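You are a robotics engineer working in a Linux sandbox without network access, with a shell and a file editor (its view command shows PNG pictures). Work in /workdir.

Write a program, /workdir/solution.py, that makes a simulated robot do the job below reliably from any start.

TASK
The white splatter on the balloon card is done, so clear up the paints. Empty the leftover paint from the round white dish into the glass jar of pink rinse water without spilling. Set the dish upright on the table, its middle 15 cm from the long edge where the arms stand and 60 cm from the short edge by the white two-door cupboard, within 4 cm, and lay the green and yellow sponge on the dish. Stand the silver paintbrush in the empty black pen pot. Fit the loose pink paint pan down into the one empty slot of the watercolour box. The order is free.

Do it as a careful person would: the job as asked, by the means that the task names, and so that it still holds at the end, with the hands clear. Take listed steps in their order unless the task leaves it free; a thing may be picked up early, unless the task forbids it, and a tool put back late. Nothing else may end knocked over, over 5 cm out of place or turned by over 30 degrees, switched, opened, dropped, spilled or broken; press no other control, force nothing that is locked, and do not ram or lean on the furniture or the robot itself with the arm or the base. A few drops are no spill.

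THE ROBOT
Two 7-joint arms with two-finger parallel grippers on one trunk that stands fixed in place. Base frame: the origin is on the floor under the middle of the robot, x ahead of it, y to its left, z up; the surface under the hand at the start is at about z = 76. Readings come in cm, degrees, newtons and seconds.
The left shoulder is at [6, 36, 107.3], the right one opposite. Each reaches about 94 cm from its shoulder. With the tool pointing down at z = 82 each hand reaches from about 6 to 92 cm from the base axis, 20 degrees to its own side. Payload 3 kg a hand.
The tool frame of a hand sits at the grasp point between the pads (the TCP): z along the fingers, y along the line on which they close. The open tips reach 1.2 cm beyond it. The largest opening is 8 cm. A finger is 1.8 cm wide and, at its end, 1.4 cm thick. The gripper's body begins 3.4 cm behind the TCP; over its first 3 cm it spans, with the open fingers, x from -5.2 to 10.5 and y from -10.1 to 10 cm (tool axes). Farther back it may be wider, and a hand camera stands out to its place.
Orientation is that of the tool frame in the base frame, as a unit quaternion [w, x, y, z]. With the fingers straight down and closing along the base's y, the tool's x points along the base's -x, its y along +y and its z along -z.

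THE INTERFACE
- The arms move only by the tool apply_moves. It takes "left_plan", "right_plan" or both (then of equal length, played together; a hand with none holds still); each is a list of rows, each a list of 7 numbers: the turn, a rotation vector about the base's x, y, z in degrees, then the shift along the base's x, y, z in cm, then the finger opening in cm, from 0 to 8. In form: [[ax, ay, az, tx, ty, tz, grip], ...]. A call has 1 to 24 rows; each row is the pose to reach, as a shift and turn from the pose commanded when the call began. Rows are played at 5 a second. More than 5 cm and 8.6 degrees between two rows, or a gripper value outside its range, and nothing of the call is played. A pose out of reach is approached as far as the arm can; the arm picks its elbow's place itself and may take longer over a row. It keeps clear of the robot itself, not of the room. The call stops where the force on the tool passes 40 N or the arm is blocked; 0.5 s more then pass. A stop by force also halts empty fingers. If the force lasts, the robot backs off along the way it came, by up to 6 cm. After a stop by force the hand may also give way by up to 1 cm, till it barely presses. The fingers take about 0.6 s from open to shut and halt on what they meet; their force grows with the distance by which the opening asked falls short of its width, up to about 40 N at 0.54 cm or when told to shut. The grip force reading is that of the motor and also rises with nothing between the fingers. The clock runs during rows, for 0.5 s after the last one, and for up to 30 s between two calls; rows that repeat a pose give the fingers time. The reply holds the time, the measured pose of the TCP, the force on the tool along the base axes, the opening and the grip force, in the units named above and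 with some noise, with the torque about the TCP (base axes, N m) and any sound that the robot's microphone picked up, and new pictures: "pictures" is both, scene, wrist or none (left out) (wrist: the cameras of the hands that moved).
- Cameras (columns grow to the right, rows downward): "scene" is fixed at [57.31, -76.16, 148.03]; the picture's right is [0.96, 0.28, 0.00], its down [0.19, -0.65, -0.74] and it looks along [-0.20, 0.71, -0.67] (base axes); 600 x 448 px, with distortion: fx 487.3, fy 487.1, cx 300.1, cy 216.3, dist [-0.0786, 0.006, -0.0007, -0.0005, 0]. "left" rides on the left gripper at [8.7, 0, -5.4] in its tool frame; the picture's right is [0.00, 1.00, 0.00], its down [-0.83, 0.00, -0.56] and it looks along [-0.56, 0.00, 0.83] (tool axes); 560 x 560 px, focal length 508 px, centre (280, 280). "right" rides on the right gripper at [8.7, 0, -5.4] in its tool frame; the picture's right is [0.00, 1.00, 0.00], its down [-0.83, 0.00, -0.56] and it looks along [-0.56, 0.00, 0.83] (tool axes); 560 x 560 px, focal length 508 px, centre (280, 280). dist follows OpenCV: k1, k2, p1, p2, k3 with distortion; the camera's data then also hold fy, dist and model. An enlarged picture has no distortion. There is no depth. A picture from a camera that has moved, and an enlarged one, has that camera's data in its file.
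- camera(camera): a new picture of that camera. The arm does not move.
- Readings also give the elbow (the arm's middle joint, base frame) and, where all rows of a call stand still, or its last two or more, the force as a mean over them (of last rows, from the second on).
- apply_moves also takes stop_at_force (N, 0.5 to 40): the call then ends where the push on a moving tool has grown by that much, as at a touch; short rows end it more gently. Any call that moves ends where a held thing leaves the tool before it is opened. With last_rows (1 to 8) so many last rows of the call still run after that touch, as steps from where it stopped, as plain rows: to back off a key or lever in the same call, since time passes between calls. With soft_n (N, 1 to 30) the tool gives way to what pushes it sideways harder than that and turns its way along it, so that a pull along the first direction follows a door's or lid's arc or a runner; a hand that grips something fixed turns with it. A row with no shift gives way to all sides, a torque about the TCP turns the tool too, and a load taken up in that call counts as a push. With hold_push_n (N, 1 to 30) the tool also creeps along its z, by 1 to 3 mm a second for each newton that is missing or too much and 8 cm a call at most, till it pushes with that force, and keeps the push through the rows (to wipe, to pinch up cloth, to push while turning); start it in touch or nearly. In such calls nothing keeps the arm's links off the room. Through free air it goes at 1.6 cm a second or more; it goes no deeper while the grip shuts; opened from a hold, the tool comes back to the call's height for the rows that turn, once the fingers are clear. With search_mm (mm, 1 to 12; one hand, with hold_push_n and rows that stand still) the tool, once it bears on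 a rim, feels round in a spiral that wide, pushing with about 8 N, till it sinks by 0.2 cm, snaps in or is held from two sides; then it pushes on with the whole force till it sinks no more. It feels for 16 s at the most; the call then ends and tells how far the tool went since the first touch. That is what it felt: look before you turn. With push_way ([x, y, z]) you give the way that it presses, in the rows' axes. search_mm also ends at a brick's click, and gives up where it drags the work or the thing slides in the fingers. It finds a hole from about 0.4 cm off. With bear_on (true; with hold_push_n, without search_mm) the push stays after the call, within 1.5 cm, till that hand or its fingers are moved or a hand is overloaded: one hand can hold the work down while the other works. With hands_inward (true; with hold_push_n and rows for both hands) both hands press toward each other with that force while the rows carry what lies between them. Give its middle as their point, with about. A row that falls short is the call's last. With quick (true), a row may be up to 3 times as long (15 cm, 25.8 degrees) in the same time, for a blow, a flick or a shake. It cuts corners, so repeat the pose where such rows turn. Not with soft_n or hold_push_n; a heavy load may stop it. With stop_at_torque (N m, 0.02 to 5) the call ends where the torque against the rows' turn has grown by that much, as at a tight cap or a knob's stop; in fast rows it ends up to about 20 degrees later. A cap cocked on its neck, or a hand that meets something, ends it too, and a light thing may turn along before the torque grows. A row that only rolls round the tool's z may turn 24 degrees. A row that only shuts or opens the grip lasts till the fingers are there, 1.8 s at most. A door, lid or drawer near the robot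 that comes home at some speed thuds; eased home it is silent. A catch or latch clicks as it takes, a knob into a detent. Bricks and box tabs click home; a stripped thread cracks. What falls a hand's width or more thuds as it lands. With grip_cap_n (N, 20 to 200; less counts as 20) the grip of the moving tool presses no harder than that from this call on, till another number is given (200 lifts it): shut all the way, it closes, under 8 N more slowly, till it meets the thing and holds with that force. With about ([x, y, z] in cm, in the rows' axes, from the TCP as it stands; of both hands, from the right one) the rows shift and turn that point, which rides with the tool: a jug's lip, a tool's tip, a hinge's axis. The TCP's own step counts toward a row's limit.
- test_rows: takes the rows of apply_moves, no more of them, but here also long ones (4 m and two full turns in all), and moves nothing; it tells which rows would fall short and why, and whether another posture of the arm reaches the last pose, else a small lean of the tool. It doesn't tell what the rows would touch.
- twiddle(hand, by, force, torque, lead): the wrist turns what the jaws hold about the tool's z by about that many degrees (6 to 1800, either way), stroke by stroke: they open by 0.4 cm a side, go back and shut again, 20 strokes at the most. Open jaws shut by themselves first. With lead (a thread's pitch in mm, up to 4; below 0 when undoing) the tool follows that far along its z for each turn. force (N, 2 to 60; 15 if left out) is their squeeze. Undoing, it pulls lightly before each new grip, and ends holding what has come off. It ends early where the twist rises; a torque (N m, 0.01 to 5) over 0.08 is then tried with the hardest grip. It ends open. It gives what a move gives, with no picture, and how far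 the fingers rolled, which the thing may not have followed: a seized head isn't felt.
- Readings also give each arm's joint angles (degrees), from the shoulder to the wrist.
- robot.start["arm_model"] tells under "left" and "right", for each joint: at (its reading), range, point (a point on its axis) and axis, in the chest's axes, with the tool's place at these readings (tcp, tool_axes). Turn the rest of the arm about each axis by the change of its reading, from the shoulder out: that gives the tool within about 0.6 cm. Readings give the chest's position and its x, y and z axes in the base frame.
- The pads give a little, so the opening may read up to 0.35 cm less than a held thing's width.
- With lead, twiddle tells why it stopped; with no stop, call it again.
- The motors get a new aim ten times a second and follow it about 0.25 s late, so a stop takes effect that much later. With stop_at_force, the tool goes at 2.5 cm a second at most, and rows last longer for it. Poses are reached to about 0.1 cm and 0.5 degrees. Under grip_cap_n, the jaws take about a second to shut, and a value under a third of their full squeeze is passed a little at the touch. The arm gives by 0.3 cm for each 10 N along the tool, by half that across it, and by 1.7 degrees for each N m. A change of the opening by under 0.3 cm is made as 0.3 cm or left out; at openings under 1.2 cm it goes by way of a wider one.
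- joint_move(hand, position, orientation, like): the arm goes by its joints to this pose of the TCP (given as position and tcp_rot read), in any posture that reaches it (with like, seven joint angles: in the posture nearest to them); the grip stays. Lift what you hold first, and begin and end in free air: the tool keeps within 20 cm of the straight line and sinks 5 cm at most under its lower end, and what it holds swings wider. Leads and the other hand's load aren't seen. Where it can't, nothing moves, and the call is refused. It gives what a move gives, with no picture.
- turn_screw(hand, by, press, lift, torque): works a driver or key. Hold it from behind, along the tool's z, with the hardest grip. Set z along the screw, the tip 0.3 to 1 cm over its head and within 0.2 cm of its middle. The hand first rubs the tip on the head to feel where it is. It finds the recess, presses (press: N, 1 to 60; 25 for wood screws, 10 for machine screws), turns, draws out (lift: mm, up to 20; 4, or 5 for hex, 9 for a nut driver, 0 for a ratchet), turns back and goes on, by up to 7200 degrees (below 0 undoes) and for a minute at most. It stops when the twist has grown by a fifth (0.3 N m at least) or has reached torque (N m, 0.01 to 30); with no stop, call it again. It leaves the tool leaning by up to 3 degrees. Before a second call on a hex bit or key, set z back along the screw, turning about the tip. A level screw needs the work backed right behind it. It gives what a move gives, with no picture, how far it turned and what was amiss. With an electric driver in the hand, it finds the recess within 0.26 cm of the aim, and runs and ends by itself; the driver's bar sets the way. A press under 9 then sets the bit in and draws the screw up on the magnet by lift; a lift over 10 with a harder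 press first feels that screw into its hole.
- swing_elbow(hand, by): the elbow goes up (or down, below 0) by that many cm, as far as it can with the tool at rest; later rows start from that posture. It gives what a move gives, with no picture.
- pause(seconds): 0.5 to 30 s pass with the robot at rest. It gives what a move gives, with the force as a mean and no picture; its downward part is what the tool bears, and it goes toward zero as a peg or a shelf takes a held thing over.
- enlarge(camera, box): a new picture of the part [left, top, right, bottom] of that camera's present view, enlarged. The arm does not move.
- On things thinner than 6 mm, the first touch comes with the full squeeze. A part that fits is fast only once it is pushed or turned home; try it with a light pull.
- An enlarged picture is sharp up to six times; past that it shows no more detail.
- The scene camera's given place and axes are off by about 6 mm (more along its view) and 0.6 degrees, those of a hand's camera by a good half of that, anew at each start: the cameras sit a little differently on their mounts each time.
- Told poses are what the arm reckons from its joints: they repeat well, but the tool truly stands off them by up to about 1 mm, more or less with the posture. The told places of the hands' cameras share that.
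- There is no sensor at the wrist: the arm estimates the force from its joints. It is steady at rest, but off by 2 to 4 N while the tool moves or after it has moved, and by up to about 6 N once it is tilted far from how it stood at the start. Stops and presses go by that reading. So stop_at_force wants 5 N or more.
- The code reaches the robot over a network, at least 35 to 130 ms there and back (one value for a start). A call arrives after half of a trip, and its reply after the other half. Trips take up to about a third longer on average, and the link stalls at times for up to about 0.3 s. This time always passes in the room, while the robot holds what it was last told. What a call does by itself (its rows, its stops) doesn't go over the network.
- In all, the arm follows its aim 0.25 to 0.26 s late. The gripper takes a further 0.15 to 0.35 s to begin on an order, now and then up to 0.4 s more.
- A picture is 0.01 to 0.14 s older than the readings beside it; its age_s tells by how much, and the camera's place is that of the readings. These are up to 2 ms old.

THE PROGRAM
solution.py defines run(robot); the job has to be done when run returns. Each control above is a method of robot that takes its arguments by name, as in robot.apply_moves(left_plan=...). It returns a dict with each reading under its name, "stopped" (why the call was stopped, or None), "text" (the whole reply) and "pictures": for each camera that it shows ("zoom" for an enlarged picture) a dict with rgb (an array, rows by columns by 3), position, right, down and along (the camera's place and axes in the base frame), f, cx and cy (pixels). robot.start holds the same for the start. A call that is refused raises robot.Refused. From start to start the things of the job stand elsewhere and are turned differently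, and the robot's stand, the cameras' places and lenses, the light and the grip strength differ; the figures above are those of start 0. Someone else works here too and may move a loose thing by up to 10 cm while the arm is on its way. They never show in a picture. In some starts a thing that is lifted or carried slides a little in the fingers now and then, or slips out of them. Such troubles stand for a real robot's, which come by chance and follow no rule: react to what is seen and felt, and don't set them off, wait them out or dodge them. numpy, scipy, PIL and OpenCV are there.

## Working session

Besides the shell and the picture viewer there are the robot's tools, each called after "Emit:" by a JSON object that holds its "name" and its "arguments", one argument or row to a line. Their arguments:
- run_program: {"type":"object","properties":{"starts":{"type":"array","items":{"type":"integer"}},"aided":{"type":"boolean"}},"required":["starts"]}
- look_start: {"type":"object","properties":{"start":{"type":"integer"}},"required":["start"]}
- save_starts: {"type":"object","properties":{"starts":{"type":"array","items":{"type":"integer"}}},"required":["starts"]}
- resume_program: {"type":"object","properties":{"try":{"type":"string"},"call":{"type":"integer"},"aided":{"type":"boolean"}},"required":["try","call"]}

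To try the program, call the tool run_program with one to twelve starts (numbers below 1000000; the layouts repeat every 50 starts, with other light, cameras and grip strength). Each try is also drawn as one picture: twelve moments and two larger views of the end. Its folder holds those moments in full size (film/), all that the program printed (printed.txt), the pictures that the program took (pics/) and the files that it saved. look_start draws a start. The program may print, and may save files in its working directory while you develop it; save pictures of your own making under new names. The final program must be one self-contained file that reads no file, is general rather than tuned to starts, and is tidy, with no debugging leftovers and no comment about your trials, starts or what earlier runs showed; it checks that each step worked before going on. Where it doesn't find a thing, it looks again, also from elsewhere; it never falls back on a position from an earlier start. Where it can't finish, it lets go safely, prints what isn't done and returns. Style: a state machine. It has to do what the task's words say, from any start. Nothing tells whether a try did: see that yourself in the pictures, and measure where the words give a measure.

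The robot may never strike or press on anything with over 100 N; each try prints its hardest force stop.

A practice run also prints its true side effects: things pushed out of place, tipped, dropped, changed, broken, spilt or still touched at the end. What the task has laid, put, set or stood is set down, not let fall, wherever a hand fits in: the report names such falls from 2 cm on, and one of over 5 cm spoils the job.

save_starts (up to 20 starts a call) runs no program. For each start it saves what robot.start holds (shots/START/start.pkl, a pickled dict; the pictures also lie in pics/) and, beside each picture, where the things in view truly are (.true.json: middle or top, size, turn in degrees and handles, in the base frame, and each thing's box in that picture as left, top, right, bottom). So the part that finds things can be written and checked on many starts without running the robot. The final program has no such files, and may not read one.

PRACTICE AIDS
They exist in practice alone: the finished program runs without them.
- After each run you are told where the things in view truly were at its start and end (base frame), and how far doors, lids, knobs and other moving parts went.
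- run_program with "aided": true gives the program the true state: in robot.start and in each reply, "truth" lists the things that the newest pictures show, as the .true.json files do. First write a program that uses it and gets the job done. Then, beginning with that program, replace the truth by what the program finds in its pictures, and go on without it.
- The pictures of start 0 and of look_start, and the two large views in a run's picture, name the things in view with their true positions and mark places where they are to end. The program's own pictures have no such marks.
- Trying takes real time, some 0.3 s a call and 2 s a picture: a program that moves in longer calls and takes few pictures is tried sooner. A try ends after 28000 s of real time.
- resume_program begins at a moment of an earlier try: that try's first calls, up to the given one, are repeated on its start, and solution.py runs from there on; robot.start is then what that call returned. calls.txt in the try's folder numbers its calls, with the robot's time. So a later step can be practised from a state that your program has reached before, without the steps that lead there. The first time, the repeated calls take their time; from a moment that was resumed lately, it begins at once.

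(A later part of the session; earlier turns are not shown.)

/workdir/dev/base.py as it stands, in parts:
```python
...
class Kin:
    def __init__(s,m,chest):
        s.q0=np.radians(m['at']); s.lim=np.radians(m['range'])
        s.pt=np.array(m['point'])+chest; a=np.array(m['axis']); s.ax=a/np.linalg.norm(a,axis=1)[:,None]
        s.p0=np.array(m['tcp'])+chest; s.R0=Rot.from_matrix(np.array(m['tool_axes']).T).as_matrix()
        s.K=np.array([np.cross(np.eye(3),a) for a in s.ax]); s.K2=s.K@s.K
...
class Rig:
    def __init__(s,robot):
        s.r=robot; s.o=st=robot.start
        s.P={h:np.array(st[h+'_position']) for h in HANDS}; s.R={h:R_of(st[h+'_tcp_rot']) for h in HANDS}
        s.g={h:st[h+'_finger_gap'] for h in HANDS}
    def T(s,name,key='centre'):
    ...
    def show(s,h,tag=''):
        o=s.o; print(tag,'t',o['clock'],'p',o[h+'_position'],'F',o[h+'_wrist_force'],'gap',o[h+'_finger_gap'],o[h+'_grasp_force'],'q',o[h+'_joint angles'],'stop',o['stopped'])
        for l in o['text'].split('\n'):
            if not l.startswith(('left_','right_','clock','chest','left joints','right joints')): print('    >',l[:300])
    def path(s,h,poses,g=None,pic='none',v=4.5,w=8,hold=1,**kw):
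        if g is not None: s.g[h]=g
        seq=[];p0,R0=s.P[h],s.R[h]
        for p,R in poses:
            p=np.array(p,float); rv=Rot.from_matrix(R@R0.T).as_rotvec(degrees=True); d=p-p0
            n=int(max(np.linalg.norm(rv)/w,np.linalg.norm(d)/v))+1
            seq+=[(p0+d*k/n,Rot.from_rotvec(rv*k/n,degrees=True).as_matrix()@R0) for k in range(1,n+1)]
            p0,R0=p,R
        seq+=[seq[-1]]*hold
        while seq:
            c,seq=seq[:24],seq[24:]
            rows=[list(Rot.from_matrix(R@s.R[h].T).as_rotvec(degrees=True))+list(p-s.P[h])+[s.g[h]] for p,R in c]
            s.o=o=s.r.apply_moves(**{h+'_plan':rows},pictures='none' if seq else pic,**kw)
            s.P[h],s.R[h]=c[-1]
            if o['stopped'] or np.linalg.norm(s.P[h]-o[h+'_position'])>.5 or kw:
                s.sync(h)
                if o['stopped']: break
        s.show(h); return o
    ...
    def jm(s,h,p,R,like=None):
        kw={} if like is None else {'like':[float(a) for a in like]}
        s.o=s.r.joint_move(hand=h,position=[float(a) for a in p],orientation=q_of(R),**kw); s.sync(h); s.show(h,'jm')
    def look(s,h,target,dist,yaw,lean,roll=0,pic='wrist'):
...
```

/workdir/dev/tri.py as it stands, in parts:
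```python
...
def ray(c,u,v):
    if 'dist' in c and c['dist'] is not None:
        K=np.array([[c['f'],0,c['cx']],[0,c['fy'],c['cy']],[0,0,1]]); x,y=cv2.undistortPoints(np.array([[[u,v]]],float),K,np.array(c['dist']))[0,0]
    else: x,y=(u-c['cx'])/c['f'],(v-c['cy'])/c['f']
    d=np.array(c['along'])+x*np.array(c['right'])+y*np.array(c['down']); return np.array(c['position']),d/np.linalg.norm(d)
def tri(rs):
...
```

View /workdir/view/a.png

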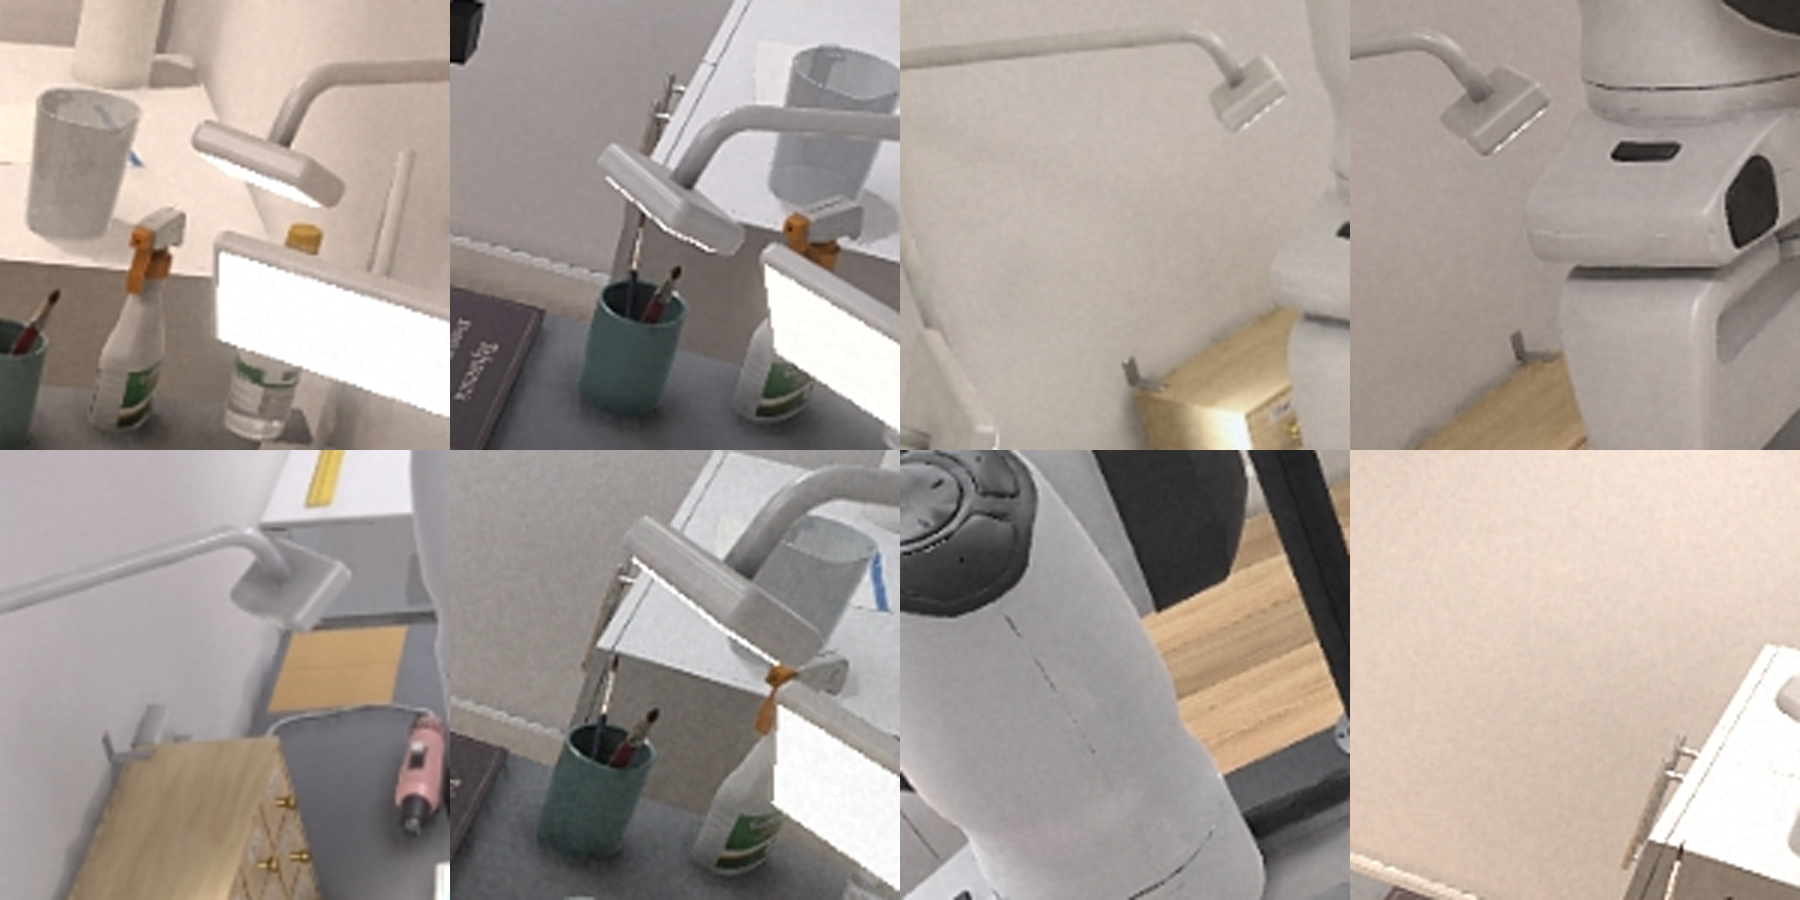

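```bash
cd /workdir; mkdir -p src; cat > src/p1_head.py <<'E'
"""Clear up the paints: fit the pink pan, empty and set the dish, lay the sponge, stand the brush.

Lengths are in cm and angles in degrees unless noted; poses are 4x4 matrices in the base frame.
The file has four parts: shapes, vision, motion, and the state machine that does the job.
"""
from collections import Counter, namedtuple
from itertools import product

import cv2
import numpy as np
from scipy import ndimage, optimize
from scipy.spatial.transform import Rotation

# ======================================================================== shapes

TABLE_Z = 76.0
DISH_GOAL = (15.0, -60.0)       # from the table's corner between the arms' edge and the cupboard's
DISH_RADIUS, DISH_HEIGHT, DISH_WALL_SLOPE = 4.25, 2.7, 26.0
JAR_RADIUS, JAR_NECK_RADIUS, JAR_HEIGHT = 4.3, 3.85, 10.0
POT_RADIUS, POT_HEIGHT, POT_FLOOR = 4.0, 9.8, 0.4
SPONGE_SIZE = (9.0, 6.0, 3.2)
PAN_SIZE = (3.3, 5.5, 1.1)
BRUSH_LENGTH = 21.3
BOX_HEIGHT = 1.95
PAN_PITCH = (4.22, 5.51)
BOX_MIDDLE, BOX_HALF = (-6.7, 11.0), (8.6, 14.0)    # in the frame of the empty slot

# Furniture and supplies that the arms keep clear of, from the same corner of the table:
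# (x from, x to, y from, y to, z from, z to), with z from the table top.
KEEP_OUT = (
    (56, 90, -75, -53, 47, 58),     # head of the tall lamp
    (66, 90, -55, -14, 23, 37),     # panel lamp
    (58, 66, -39, -31, 0, 9),       # jar of clean water
    (51, 90, -21, 0, 0, 22),        # brush pot and bottles
    (74, 90, -109, -73, 0, 17),     # chest of drawers
    (57, 65, -110, -79, 0, 2),      # ink pads
    (30, 48, -31, -2, 0, 1.5),      # lid of the watercolour box
    (34, 72, -170, -116, 0, 9),     # stamps and heat tool
    (30, 90, 2, 60, 0, 28),         # cupboard
    (84, 99, -170, 60, 0, 99),      # wall
)

X, Y, Z = np.eye(3)


def shift(x=0.0, y=0.0, z=0.0):
    pose = np.eye(4)
    pose[:3, 3] = x, y, z
    return pose


def turn(axis, degrees):
    pose = np.eye(4)
    pose[:3, :3] = cv2.Rodrigues(np.radians(degrees) * np.asarray(axis, float))[0]
    return pose


def frame(x, y, z, yaw=0.0):
    return shift(x, y, z) @ turn(Z, yaw)


def inverse(pose):
    return np.linalg.inv(pose)


def place_of(pose):
    return pose[:3, 3]


def yaw_of(pose):
    return np.degrees(np.arctan2(pose[1, 0], pose[0, 0]))


def tilt_of(pose):
    return np.degrees(np.arccos(np.clip(pose[2, 2], -1, 1)))


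def wrap(degrees, period=360.0):
    return (degrees + period / 2) % period - period / 2


def carry(pose, points):
    return np.asarray(points, float) @ pose[:3, :3].T + pose[:3, 3]


def raised(pose, by):
    return shift(z=by) @ pose


def at_height(pose, z):
    return raised(pose, z - pose[2, 3])


def difference(a, b):
    """Distance and angle between two poses."""
    cosine = (np.trace(a[:3, :3].T @ b[:3, :3]) - 1) / 2
    return np.linalg.norm(place_of(a) - place_of(b)), np.degrees(np.arccos(np.clip(cosine, -1, 1)))


def apart(a, b):
    """Level distance between two poses."""
    return np.linalg.norm(a[:2, 3] - b[:2, 3])


def between(a, b, share):
    pose = np.eye(4)
    step = Rotation.from_matrix(b[:3, :3] @ a[:3, :3].T).as_rotvec()
    pose[:3, :3] = cv2.Rodrigues(step * share)[0] @ a[:3, :3]
    pose[:3, 3] = place_of(a) + share * (place_of(b) - place_of(a))
    return pose


class Setback(Exception):
    """A step did not work out; the state machine lets go, looks again and retries."""


E
cat > src/p3_motion.py <<'E'
# ======================================================================== motion

Route = namedtuple("Route", "cost poses note")
Plan = namedtuple("Plan", "cost arm joints route")
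# An upright obstacle: a rectangle of half sides `half` round `pose`, grown by `radius`.
Prism = namedtuple("Prism", "pose half radius bottom top")

CAMERA_PLACE, CAMERA_PITCH = (8.7, 0.0, -5.4), 34.2
# The hand and wrist as spheres (x, y, z, radius) in the tool frame.
HAND_SPHERES = np.array(
    [(x, y, -4.4, 1.0) for x in (-1, 1) for y in np.linspace(-9.3, 9.3, 7)]
    + [(0, y, -8, 2.4) for y in (-8, -4, 4, 8)]
    + [(-5.2, -1.4, -3.4, 0), (-5.2, 1.4, -3.4, 0), (-4.2, 0, -6.3, 1.4)]
    + [(9.2, 0, -5.4, 2.2), (6, 0, -7.3, 1.2), (0, -7, -12, 3.2), (0, 7, -12, 3.2)]
    + [(0, 0, -12.5, 4.8), (0, 0, -18, 5.2), (0, 0, -24, 5.2)])
PARKED = {"left": (-60, -15, 0, 135, 0, 60, 0), "right": (-60, -15, 0, 135, 0, 60, 0)}


def leaning(lean, roll=0.0):
    """The tool pointing down, with its camera on the -x side; the fingers lean towards +x."""
    return turn(X, roll) @ turn(Y, 180 - lean)


def backed(pose, by):
    return pose @ shift(z=-by)


def swing(start, end, yaw_turn):
    """Three poses that lead from start to end while turning by yaw_turn about the vertical."""
    unturned = turn(Z, -yaw_turn) @ end
    unturned[:3, 3] = place_of(end)
    poses = []
    for share in (1 / 3, 2 / 3, 1):
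        pose = between(start, unturned, share)
        pose[:3, :3] = turn(Z, yaw_turn * share)[:3, :3] @ pose[:3, :3]
        poses.append(pose)
    return poses


def distance_to_prisms(points, prisms):
    nearest = np.full(points.shape[:-1], np.inf)
    for prism in prisms:
        local = np.abs((points[..., :2] - prism.pose[:2, 3]) @ prism.pose[:2, :2]) - prism.half
        level = np.hypot(np.maximum(local[..., 0], 0), np.maximum(local[..., 1], 0)) - prism.radius
        upright = np.maximum(points[..., 2] - prism.top, prism.bottom - points[..., 2])
        outside = np.hypot(np.maximum(level, 0), np.maximum(upright, 0))
        nearest = np.minimum(nearest, outside + np.minimum(np.maximum(level, upright), 0))
    return nearest


def distance_to_link(points, start, end):
    along = (end - start)[:, None]
    offset = points - start[:, None]
    share = np.clip((offset * along).sum(-1) / (along * along).sum(-1), 0, 1)
    return np.linalg.norm(offset - share[..., None] * along, axis=-1)


def hand_clearance(tools, prisms, opening):
    """Least room that the hand leaves, for each of a stack of tool poses."""
    fingers = [(x, side * (opening / 2 + 0.7), 0.6, -0.2) for x in (-0.4, 0.4) for side in (-1, 1)]
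    spheres = np.vstack([HAND_SPHERES, fingers])
    points = spheres[:, :3] @ tools[:, :3, :3].transpose(0, 2, 1) + tools[:, None, :3, 3]
    room = distance_to_prisms(points, prisms) - spheres[:, 3]
    over_table = points[:, :len(HAND_SPHERES), 2] - TABLE_Z - HAND_SPHERES[:, 3] + 0.7
    return np.minimum(room.min(1), over_table.min(1))


class Kinematics:
    """One arm's joints (radians), worked on for many postures at once."""

    def __init__(self, model, chest):
        self.zero = np.radians(model["at"])
        self.low, self.high = np.radians(model["range"]).T
        self.points = np.array(model["point"]) + chest
        self.axes = np.array(model["axis"]) / np.linalg.norm(model["axis"], axis=1)[:, None]
        self.cross = np.array([np.cross(np.eye(3), axis) for axis in self.axes])
        self.tool = shift(*(np.array(model["tcp"]) + chest))
        self.tool[:3, :3] = Rotation.from_matrix(np.array(model["tool_axes"]).T).as_matrix()

    def forward(self, joints):
        """Tool poses, and a point and the direction of each joint's axis."""
        rotation, offset = np.tile(np.eye(3), (len(joints), 1, 1)), np.zeros((len(joints), 3))
        points, axes = [], []
        for point, axis, cross, angle in zip(self.points, self.axes, self.cross, (joints - self.zero).T):
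            points.append(rotation @ point + offset)
            axes.append(rotation @ axis)
            angle = angle[:, None, None]
            rotation = rotation @ (np.eye(3) + np.sin(angle) * cross + (1 - np.cos(angle)) * (cross @ cross))
            offset = points[-1] - rotation @ point
        moved = np.tile(np.eye(4), (len(joints), 1, 1))
        moved[:, :3, :3], moved[:, :3, 3] = rotation, offset
        return moved @ self.tool, np.stack(points, 1), np.stack(axes, 1)

    def solve(self, joints, goals, rounds):
        """Least-motion steps towards the goals; gives the postures and which of them got there."""
        lever = 30.0
        for _ in range(rounds):
            tools, points, axes = self.forward(joints)
            twist = Rotation.from_matrix(goals[:, :3, :3] @ tools[:, :3, :3].transpose(0, 2, 1)).as_rotvec()
            error = np.hstack([(goals[:, :3, 3] - tools[:, :3, 3]) / lever, twist])
            size = np.linalg.norm(error, axis=1)
            error *= np.minimum(1, 0.5 / (size + 1e-9))[:, None]
            rates = np.concatenate([np.cross(axes, tools[:, None, :3, 3] - points) / lever, axes], 2)
            weights = np.linalg.solve(rates.transpose(0, 2, 1) @ rates + 1e-3 * np.eye(6), error[..., None])
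            joints = np.clip(joints + (rates @ weights)[..., 0], self.low + 0.04, self.high - 0.04)
        return joints, size * lever < 0.3

    def margin(self, joints):
        """Degrees to the nearest joint limit, or to the stretched elbow."""
        to_limit = np.degrees(np.minimum(joints - self.low, self.high - joints)).min(1)
        return np.minimum(to_limit, np.degrees(joints[:, 3]) - 32)

    def links(self, joints):
        """The column, upper arm and forearm as (start, end, radius)."""
        points = self.forward(joints)[1]
        shoulder, elbow, wrist = points[:, 0], points[:, 3], points[:, 5]
        return [(shoulder - 30 * Z, shoulder, 7.5), (shoulder, elbow, 7.0), (elbow, wrist, 5.0)]

    def clearance(self, joints, prisms, opening, other_links):
        """Least room between this arm and the room, itself and the other arm."""
        tools, points, axes = self.forward(joints)
        elbow, wrist = points[:, 3], points[:, 5]
        forearm = np.stack([wrist + 8 * axes[:, 5]] + [wrist + k * (elbow - wrist) for k in (0, .25, .5, .75, 1)], 1)
        hand = HAND_SPHERES[:, :3] @ tools[:, :3, :3].transpose(0, 2, 1) + tools[:, None, :3, 3]
        column, upper_arm, own_forearm = self.links(joints)
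        rooms = [hand_clearance(tools, prisms, opening),
                 np.minimum(distance_to_prisms(forearm, prisms), forearm[..., 2] - TABLE_Z).min(1) - 7]
        for start, end, radius in [column, upper_arm, *other_links]:
            rooms.append((distance_to_link(hand, start, end) - HAND_SPHERES[:, 3]).min(1) - radius)
        for start, end, radius in [column, *other_links]:
            rooms.append(distance_to_link(forearm, start, end).min(1) - radius - 6.5)
        start, end, radius = own_forearm
        rooms.append((distance_to_link(hand[:, :-3], start, end) - HAND_SPHERES[:-3, 3]).min(1) - radius + 2)
        return np.min(rooms, 0)

    def seeds(self, goals, random):
        """Varied elbow-up postures that face the goals."""
        count = len(goals)
        reach = goals[:, :2, 3] - self.points[0, :2]
        heading = np.arctan2(reach[:, 1], reach[:, 0]) * self.axes[0, 2]
        sideways = random.uniform(-0.9, 0.9, count)
        return np.stack([heading + sideways, random.uniform(-0.4, 0.8, count), -sideways,
                         random.uniform(1.3, 2.6, count), random.normal(0, 1.0, count),
                         random.uniform(0.3, 1.8, count), random.uniform(-3.3, 1.7, count)], 1)


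class Link:
    """The robot, with its latest readings."""

    def __init__(self, robot):
        self.robot, self.reply = robot, robot.start

    def call(self, control, **arguments):
        try:
            reply = getattr(self.robot, control)(**arguments)
        except self.robot.Refused as refusal:
            raise Setback(f"{control} was refused: {refusal}") from None
        if "left_position" in reply:
            self.reply = reply
        return reply


class Arm:
    def __init__(self, link, name):
        self.link, self.name = link, name
        self.kinematics = Kinematics(link.reply["arm_model"][name], np.array(link.reply["chest position"]))
        self.opening = 8.0
        self.parked = np.radians(PARKED[name])

    def reading(self, what):
        return np.array(self.link.reply[f"{self.name}_{what}"], float)

    @property
    def pose(self):
        pose = shift(*self.reading("position"))
        pose[:3, :3] = Rotation.from_quat(np.roll(self.reading("tcp_rot"), -1)).as_matrix()
        return pose

    @property
    def joints(self):
        return np.radians(self.reading("joint angles"))

    @property
    def gap(self):
        return float(self.reading("finger_gap"))

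    def rows(self, poses):
        here = self.pose
        return [[*map(float, Rotation.from_matrix(pose[:3, :3] @ here[:3, :3].T).as_rotvec(degrees=True)),
                 *map(float, place_of(pose) - place_of(here)), self.opening] for pose in poses]

    def play(self, poses, **options):
        return self.link.call("apply_moves", **{f"{self.name}_plan": self.rows(poses)}, pictures="none", **options)

    def follow(self, poses, step=3.5, swivel=7.5, ease=False, **options):
        """Go through the poses in rows of at most step and swivel; gives why it was stopped, or None."""
        path = [self.pose, *poses]
        lengths = [max(far / step, angle / swivel, 1e-3) for far, angle in map(difference, path, path[1:])]
        marks = np.concatenate([[0], np.cumsum(lengths)])
        calls = int(np.ceil(marks[-1] / (15 if ease else 23)))
        count = int(np.ceil(marks[-1] / calls * (1.5 if ease else 1)))
        shares = np.arange(1, count + 1) / count
        if ease:
            shares = shares * shares * (3 - 2 * shares)
        for call in range(calls):
            stations = np.interp((call + shares) / calls * marks[-1], marks, np.arange(len(path)))
            legs = np.minimum(stations.astype(int), len(poses) - 1)
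            rows = [between(path[leg], path[leg + 1], station - leg) for leg, station in zip(legs, stations)]
            stopped = self.play(rows + rows[-1:], **options)["stopped"]
            if stopped:
                return stopped
            far, angle = difference(self.pose, rows[-1])
            if far > 1.0 or angle > 4:
                return "the pose is out of reach"
        return None

    def move(self, poses, **options):
        stopped = self.follow(poses, **options)
        if stopped:
            raise Setback(f"the {self.name} arm was stopped: {stopped}")

    def can_follow(self, poses):
        reply = self.link.call("test_rows", **{f"{self.name}_plan": self.rows(poses)})
        return not any("fall short" in key for key in reply)

    def set_fingers(self, opening, **options):
        self.opening = float(opening)
        self.play([self.pose] * 4, **options)

    def go_to_joints(self, goal):
        """Follow a straight line in joint space, in legs short enough to keep to it."""
        start = self.joints
        legs = int(np.abs((goal - start) * (1, 1, 1, 1, .7, .7, .4)).max() / np.radians(45)) + 1
        for joints in np.linspace(start, goal, legs + 1)[1:]:
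            tool = self.kinematics.forward(joints[None])[0][0]
            stopped = self.link.call(
                "joint_move", hand=self.name, position=place_of(tool).tolist(), like=np.degrees(joints).tolist(),
                orientation=np.roll(Rotation.from_matrix(tool[:3, :3]).as_quat(), 1).tolist())["stopped"]
            if stopped:
                raise Setback(f"the {self.name} arm was stopped: {stopped}")


class Planner:
    """Picks, among candidate tool routes, those that an arm can follow with the most room."""

    def __init__(self, arms):
        self.arms = arms
        self.random = np.random.default_rng(0)

    def other(self, arm):
        return next(other for other in self.arms if other is not arm)

    def other_links(self, arm, joints):
        kinematics = self.other(arm).kinematics
        tool = kinematics.forward(joints[None])[0]
        hand = tool[:, :3, 3] - 7 * tool[:, :3, 2]
        return kinematics.links(joints[None]) + [(hand, hand - 15 * tool[:, :3, 2], 11.0)]

    def choose(self, routes, prisms, opening, arm=None, from_here=False):
        """Plans, best first. With from_here the routes begin at the arm's present posture."""
        poses = np.array([route.poses for route in routes])
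        room = hand_clearance(poses.reshape(-1, 4, 4), prisms, opening).reshape(len(poses), -1)
        room = room[:, int(from_here):].min(1)
        costs = np.array([route.cost for route in routes])
        order = np.argsort(costs + self.crowding(room) + self.random.uniform(0, 3, len(room)))
        order = order[room[order] > 0.3]
        plans = []
        for first in range(0, min(len(order), 1200), 200):
            batch = order[first:first + 200]
            for candidate in [arm] if arm else self.arms:
                tried = batch if from_here else np.repeat(batch, max(5, 200 // len(batch)))
                for index, joints, cost in zip(*self.rehearse(candidate, poses[tried], prisms, opening, from_here)):
                    plans.append(Plan(cost + costs[tried[index]], candidate, joints, routes[tried[index]]))
            if plans and min(plan.cost for plan in plans) < 4 + first / 100:
                break
        best = {}
        for plan in sorted(plans, key=lambda plan: plan.cost):
            best.setdefault((plan.arm.name, id(plan.route)), plan)
        return list(best.values())

    @staticmethod
    def crowding(room):
        return 6 * np.maximum(0, 1 - room / 2.5) ** 2 + 1.5 * np.maximum(0, 1 - room / 6)

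    def rehearse(self, arm, poses, prisms, opening, from_here):
        """Track each route as the arm would; gives the indices, first postures and costs of those that work."""
        kinematics = arm.kinematics
        other_links = self.other_links(arm, self.other(arm).parked)
        if from_here:
            first, alive = np.tile(arm.joints, (len(poses), 1)), np.arange(len(poses))
            room, margin = np.full(len(poses), np.inf), np.full(len(poses), np.inf)
        else:
            first, reached = kinematics.solve(kinematics.seeds(poses[:, 0], self.random), poses[:, 0], 35)
            room, margin = kinematics.clearance(first, prisms, opening, other_links), kinematics.margin(first)
            alive = np.flatnonzero(reached & (margin > 4) & (room > 1))
        joints, motion = first.copy(), np.zeros(len(poses))
        for leg in range(poses.shape[1] - 1):
            if not len(alive):
                break
            start, end = poses[:, leg], poses[:, leg + 1]
            twist = Rotation.from_matrix(end[:, :3, :3] @ start[:, :3, :3].transpose(0, 2, 1)).as_rotvec()
            way = end[:, :3, 3] - start[:, :3, 3]
            steps = int(max(np.linalg.norm(way[alive], axis=1).max() / 6,
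                            np.linalg.norm(twist[alive], axis=1).max() / 0.25)) + 1
            for share in np.arange(1, steps + 1) / steps:
                goals = start[alive]
                goals[:, :3, :3] = Rotation.from_rotvec(twist[alive] * share).as_matrix() @ goals[:, :3, :3]
                goals[:, :3, 3] += way[alive] * share
                moved, reached = kinematics.solve(joints[alive], goals, 4)
                motion[alive] += np.abs(moved - joints[alive]).max(1)
                joints[alive] = moved
                margin[alive] = np.minimum(margin[alive], kinematics.margin(moved))
                room[alive] = np.minimum(room[alive], kinematics.clearance(moved, prisms, opening, other_links))
                alive = alive[reached & (margin[alive] > 2.5) & (room[alive] > 0.3)]
                if not len(alive):
                    break
        costs = (self.crowding(room) + 5 * np.maximum(0, 1 - margin / 22) ** 2 + 0.15 * motion
                 + 0.25 * np.abs(first - arm.joints).max(1) + 0.3 * np.abs(first[:, 2]))
        return alive, first[alive], costs[alive]

    def travel(self, arm, goal, prisms):
        """Bring an empty hand to a posture, high above the table, by way of tucked postures if need be."""
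        kinematics, start = arm.kinematics, arm.joints
        if np.abs(goal - start).max() < 0.02:
            return
        other_links = self.other_links(arm, self.other(arm).joints)

        def tucked(joints, shoulder):
            return np.array([np.clip(joints[0] + joints[2], -1.6, 1.6), shoulder, 0, 2.1, 0, 1.0 - shoulder, joints[6]])

        def lifted(joints):
            return joints - (0, 0.35, 0, 0, 0, 0, 0)

        def room(postures):
            over_things = hand_clearance(kinematics.forward(postures)[0] - (shift(z=11) - np.eye(4)), [], 8.0)
            return np.minimum(kinematics.clearance(postures, prisms, 8.0, other_links), over_things)

        detours = [[], [lifted((start + goal) / 2)], [lifted(start), lifted(goal)]]
        for shoulder in (-0.1, -0.6):
            detours += [[tucked((start + goal) / 2, shoulder)], [tucked(start, shoulder), tucked(goal, shoulder)],
                        [lifted(start), tucked(start, shoulder), tucked(goal, shoulder), lifted(goal)]]
        needed = min(3.0, room(np.array([start, goal])).min() - 0.5)
        for detour in detours:
            stops = [start, *detour, goal]
            postures = np.vstack([np.linspace(a, b, 25) for a, b in zip(stops, stops[1:])])
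            if room(postures).min() >= needed:
                for stop in stops[1:]:
                    arm.go_to_joints(stop)
                return
        raise Setback(f"no free way for the {arm.name} arm")


E
```

```text
(no output)
```

```bash
cd /workdir; ls; ls src dev view runs; cat src/p1_head.py
```

```text
dev
pics
runs
shots
solution.py
src
start0
view
dev:
base.py
e1.py
e2.py
e3.py
e4.py
e5.py
e6.py
m.py
mont.py
tri.py

runs:
002_start1
004_start0
005_start12
006_start12
007_start12
008_start12
009_start12
010_start3
011_start12

src:
p1_head.py
p3_motion.py

view:
a.png
b.png
"""Clear up the paints: fit the pink pan, empty and set the dish, lay the sponge, stand the brush.

Lengths are in cm and angles in degrees unless noted; poses are 4x4 matrices in the base frame.
The file has four parts: shapes, vision, motion, and the state machine that does the job.
"""
from collections import Counter, namedtuple
from itertools import product

import cv2
import numpy as np
from scipy import ndimage, optimize
from scipy.spatial.transform import Rotation

# ======================================================================== shapes

TABLE_Z = 76.0
DISH_GOAL = (15.0, -60.0)       # from the table's corner between the arms' edge and the cupboard's
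DISH_RADIUS, DISH_HEIGHT, DISH_WALL_SLOPE = 4.25, 2.7, 26.0
JAR_RADIUS, JAR_NECK_RADIUS, JAR_HEIGHT = 4.3, 3.85, 10.0
POT_RADIUS, POT_HEIGHT, POT_FLOOR = 4.0, 9.8, 0.4
SPONGE_SIZE = (9.0, 6.0, 3.2)
PAN_SIZE = (3.3, 5.5, 1.1)
BRUSH_LENGTH = 21.3
BOX_HEIGHT = 1.95
PAN_PITCH = (4.22, 5.51)
BOX_MIDDLE, BOX_HALF = (-6.7, 11.0), (8.6, 14.0)    # in the frame of the empty slot

# Furniture and supplies that the arms keep clear of, from the same corner of the table:
# (x from, x to, y from, y to, z from, z to), with z from the table top.
KEEP_OUT = (
    (56, 90, -75, -53, 47, 58),     # head of the tall lamp
    (66, 90, -55, -14, 23, 37),     # panel lamp
    (58, 66, -39, -31, 0, 9),       # jar of clean water
    (51, 90, -21, 0, 0, 22),        # brush pot and bottles
    (74, 90, -109, -73, 0, 17),     # chest of drawers
    (57, 65, -110, -79, 0, 2),      # ink pads
    (30, 48, -31, -2, 0, 1.5),      # lid of the watercolour box
    (34, 72, -170, -116, 0, 9),     # stamps and heat tool
    (30, 90, 2, 60, 0, 28),         # cupboard
    (84, 99, -170, 60, 0, 99),      # wall
)

X, Y, Z = np.eye(3)


def shift(x=0.0, y=0.0, z=0.0):
    pose = np.eye(4)
    pose[:3, 3] = x, y, z
    return pose


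def turn(axis, degrees):
    pose = np.eye(4)
    pose[:3, :3] = cv2.Rodrigues(np.radians(degrees) * np.asarray(axis, float))[0]
    return pose


def frame(x, y, z, yaw=0.0):
    return shift(x, y, z) @ turn(Z, yaw)


def inverse(pose):
    return np.linalg.inv(pose)


def place_of(pose):
    return pose[:3, 3]


def yaw_of(pose):
    return np.degrees(np.arctan2(pose[1, 0], pose[0, 0]))


def tilt_of(pose):
    return np.degrees(np.arccos(np.clip(pose[2, 2], -1, 1)))


def wrap(degrees, period=360.0):
    return (degrees + period / 2) % period - period / 2


def carry(pose, points):
    return np.asarray(points, float) @ pose[:3, :3].T + pose[:3, 3]


def raised(pose, by):
    return shift(z=by) @ pose


def at_height(pose, z):
    return raised(pose, z - pose[2, 3])


def difference(a, b):
    """Distance and angle between two poses."""
    cosine = (np.trace(a[:3, :3].T @ b[:3, :3]) - 1) / 2
    return np.linalg.norm(place_of(a) - place_of(b)), np.degrees(np.arccos(np.clip(cosine, -1, 1)))


def apart(a, b):
    """Level distance between two poses."""
    return np.linalg.norm(a[:2, 3] - b[:2, 3])


def between(a, b, share):
    pose = np.eye(4)
    step = Rotation.from_matrix(b[:3, :3] @ a[:3, :3].T).as_rotvec()
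    pose[:3, :3] = cv2.Rodrigues(step * share)[0] @ a[:3, :3]
    pose[:3, 3] = place_of(a) + share * (place_of(b) - place_of(a))
    return pose


class Setback(Exception):
    """A step did not work out; the state machine lets go, looks again and retries."""
```

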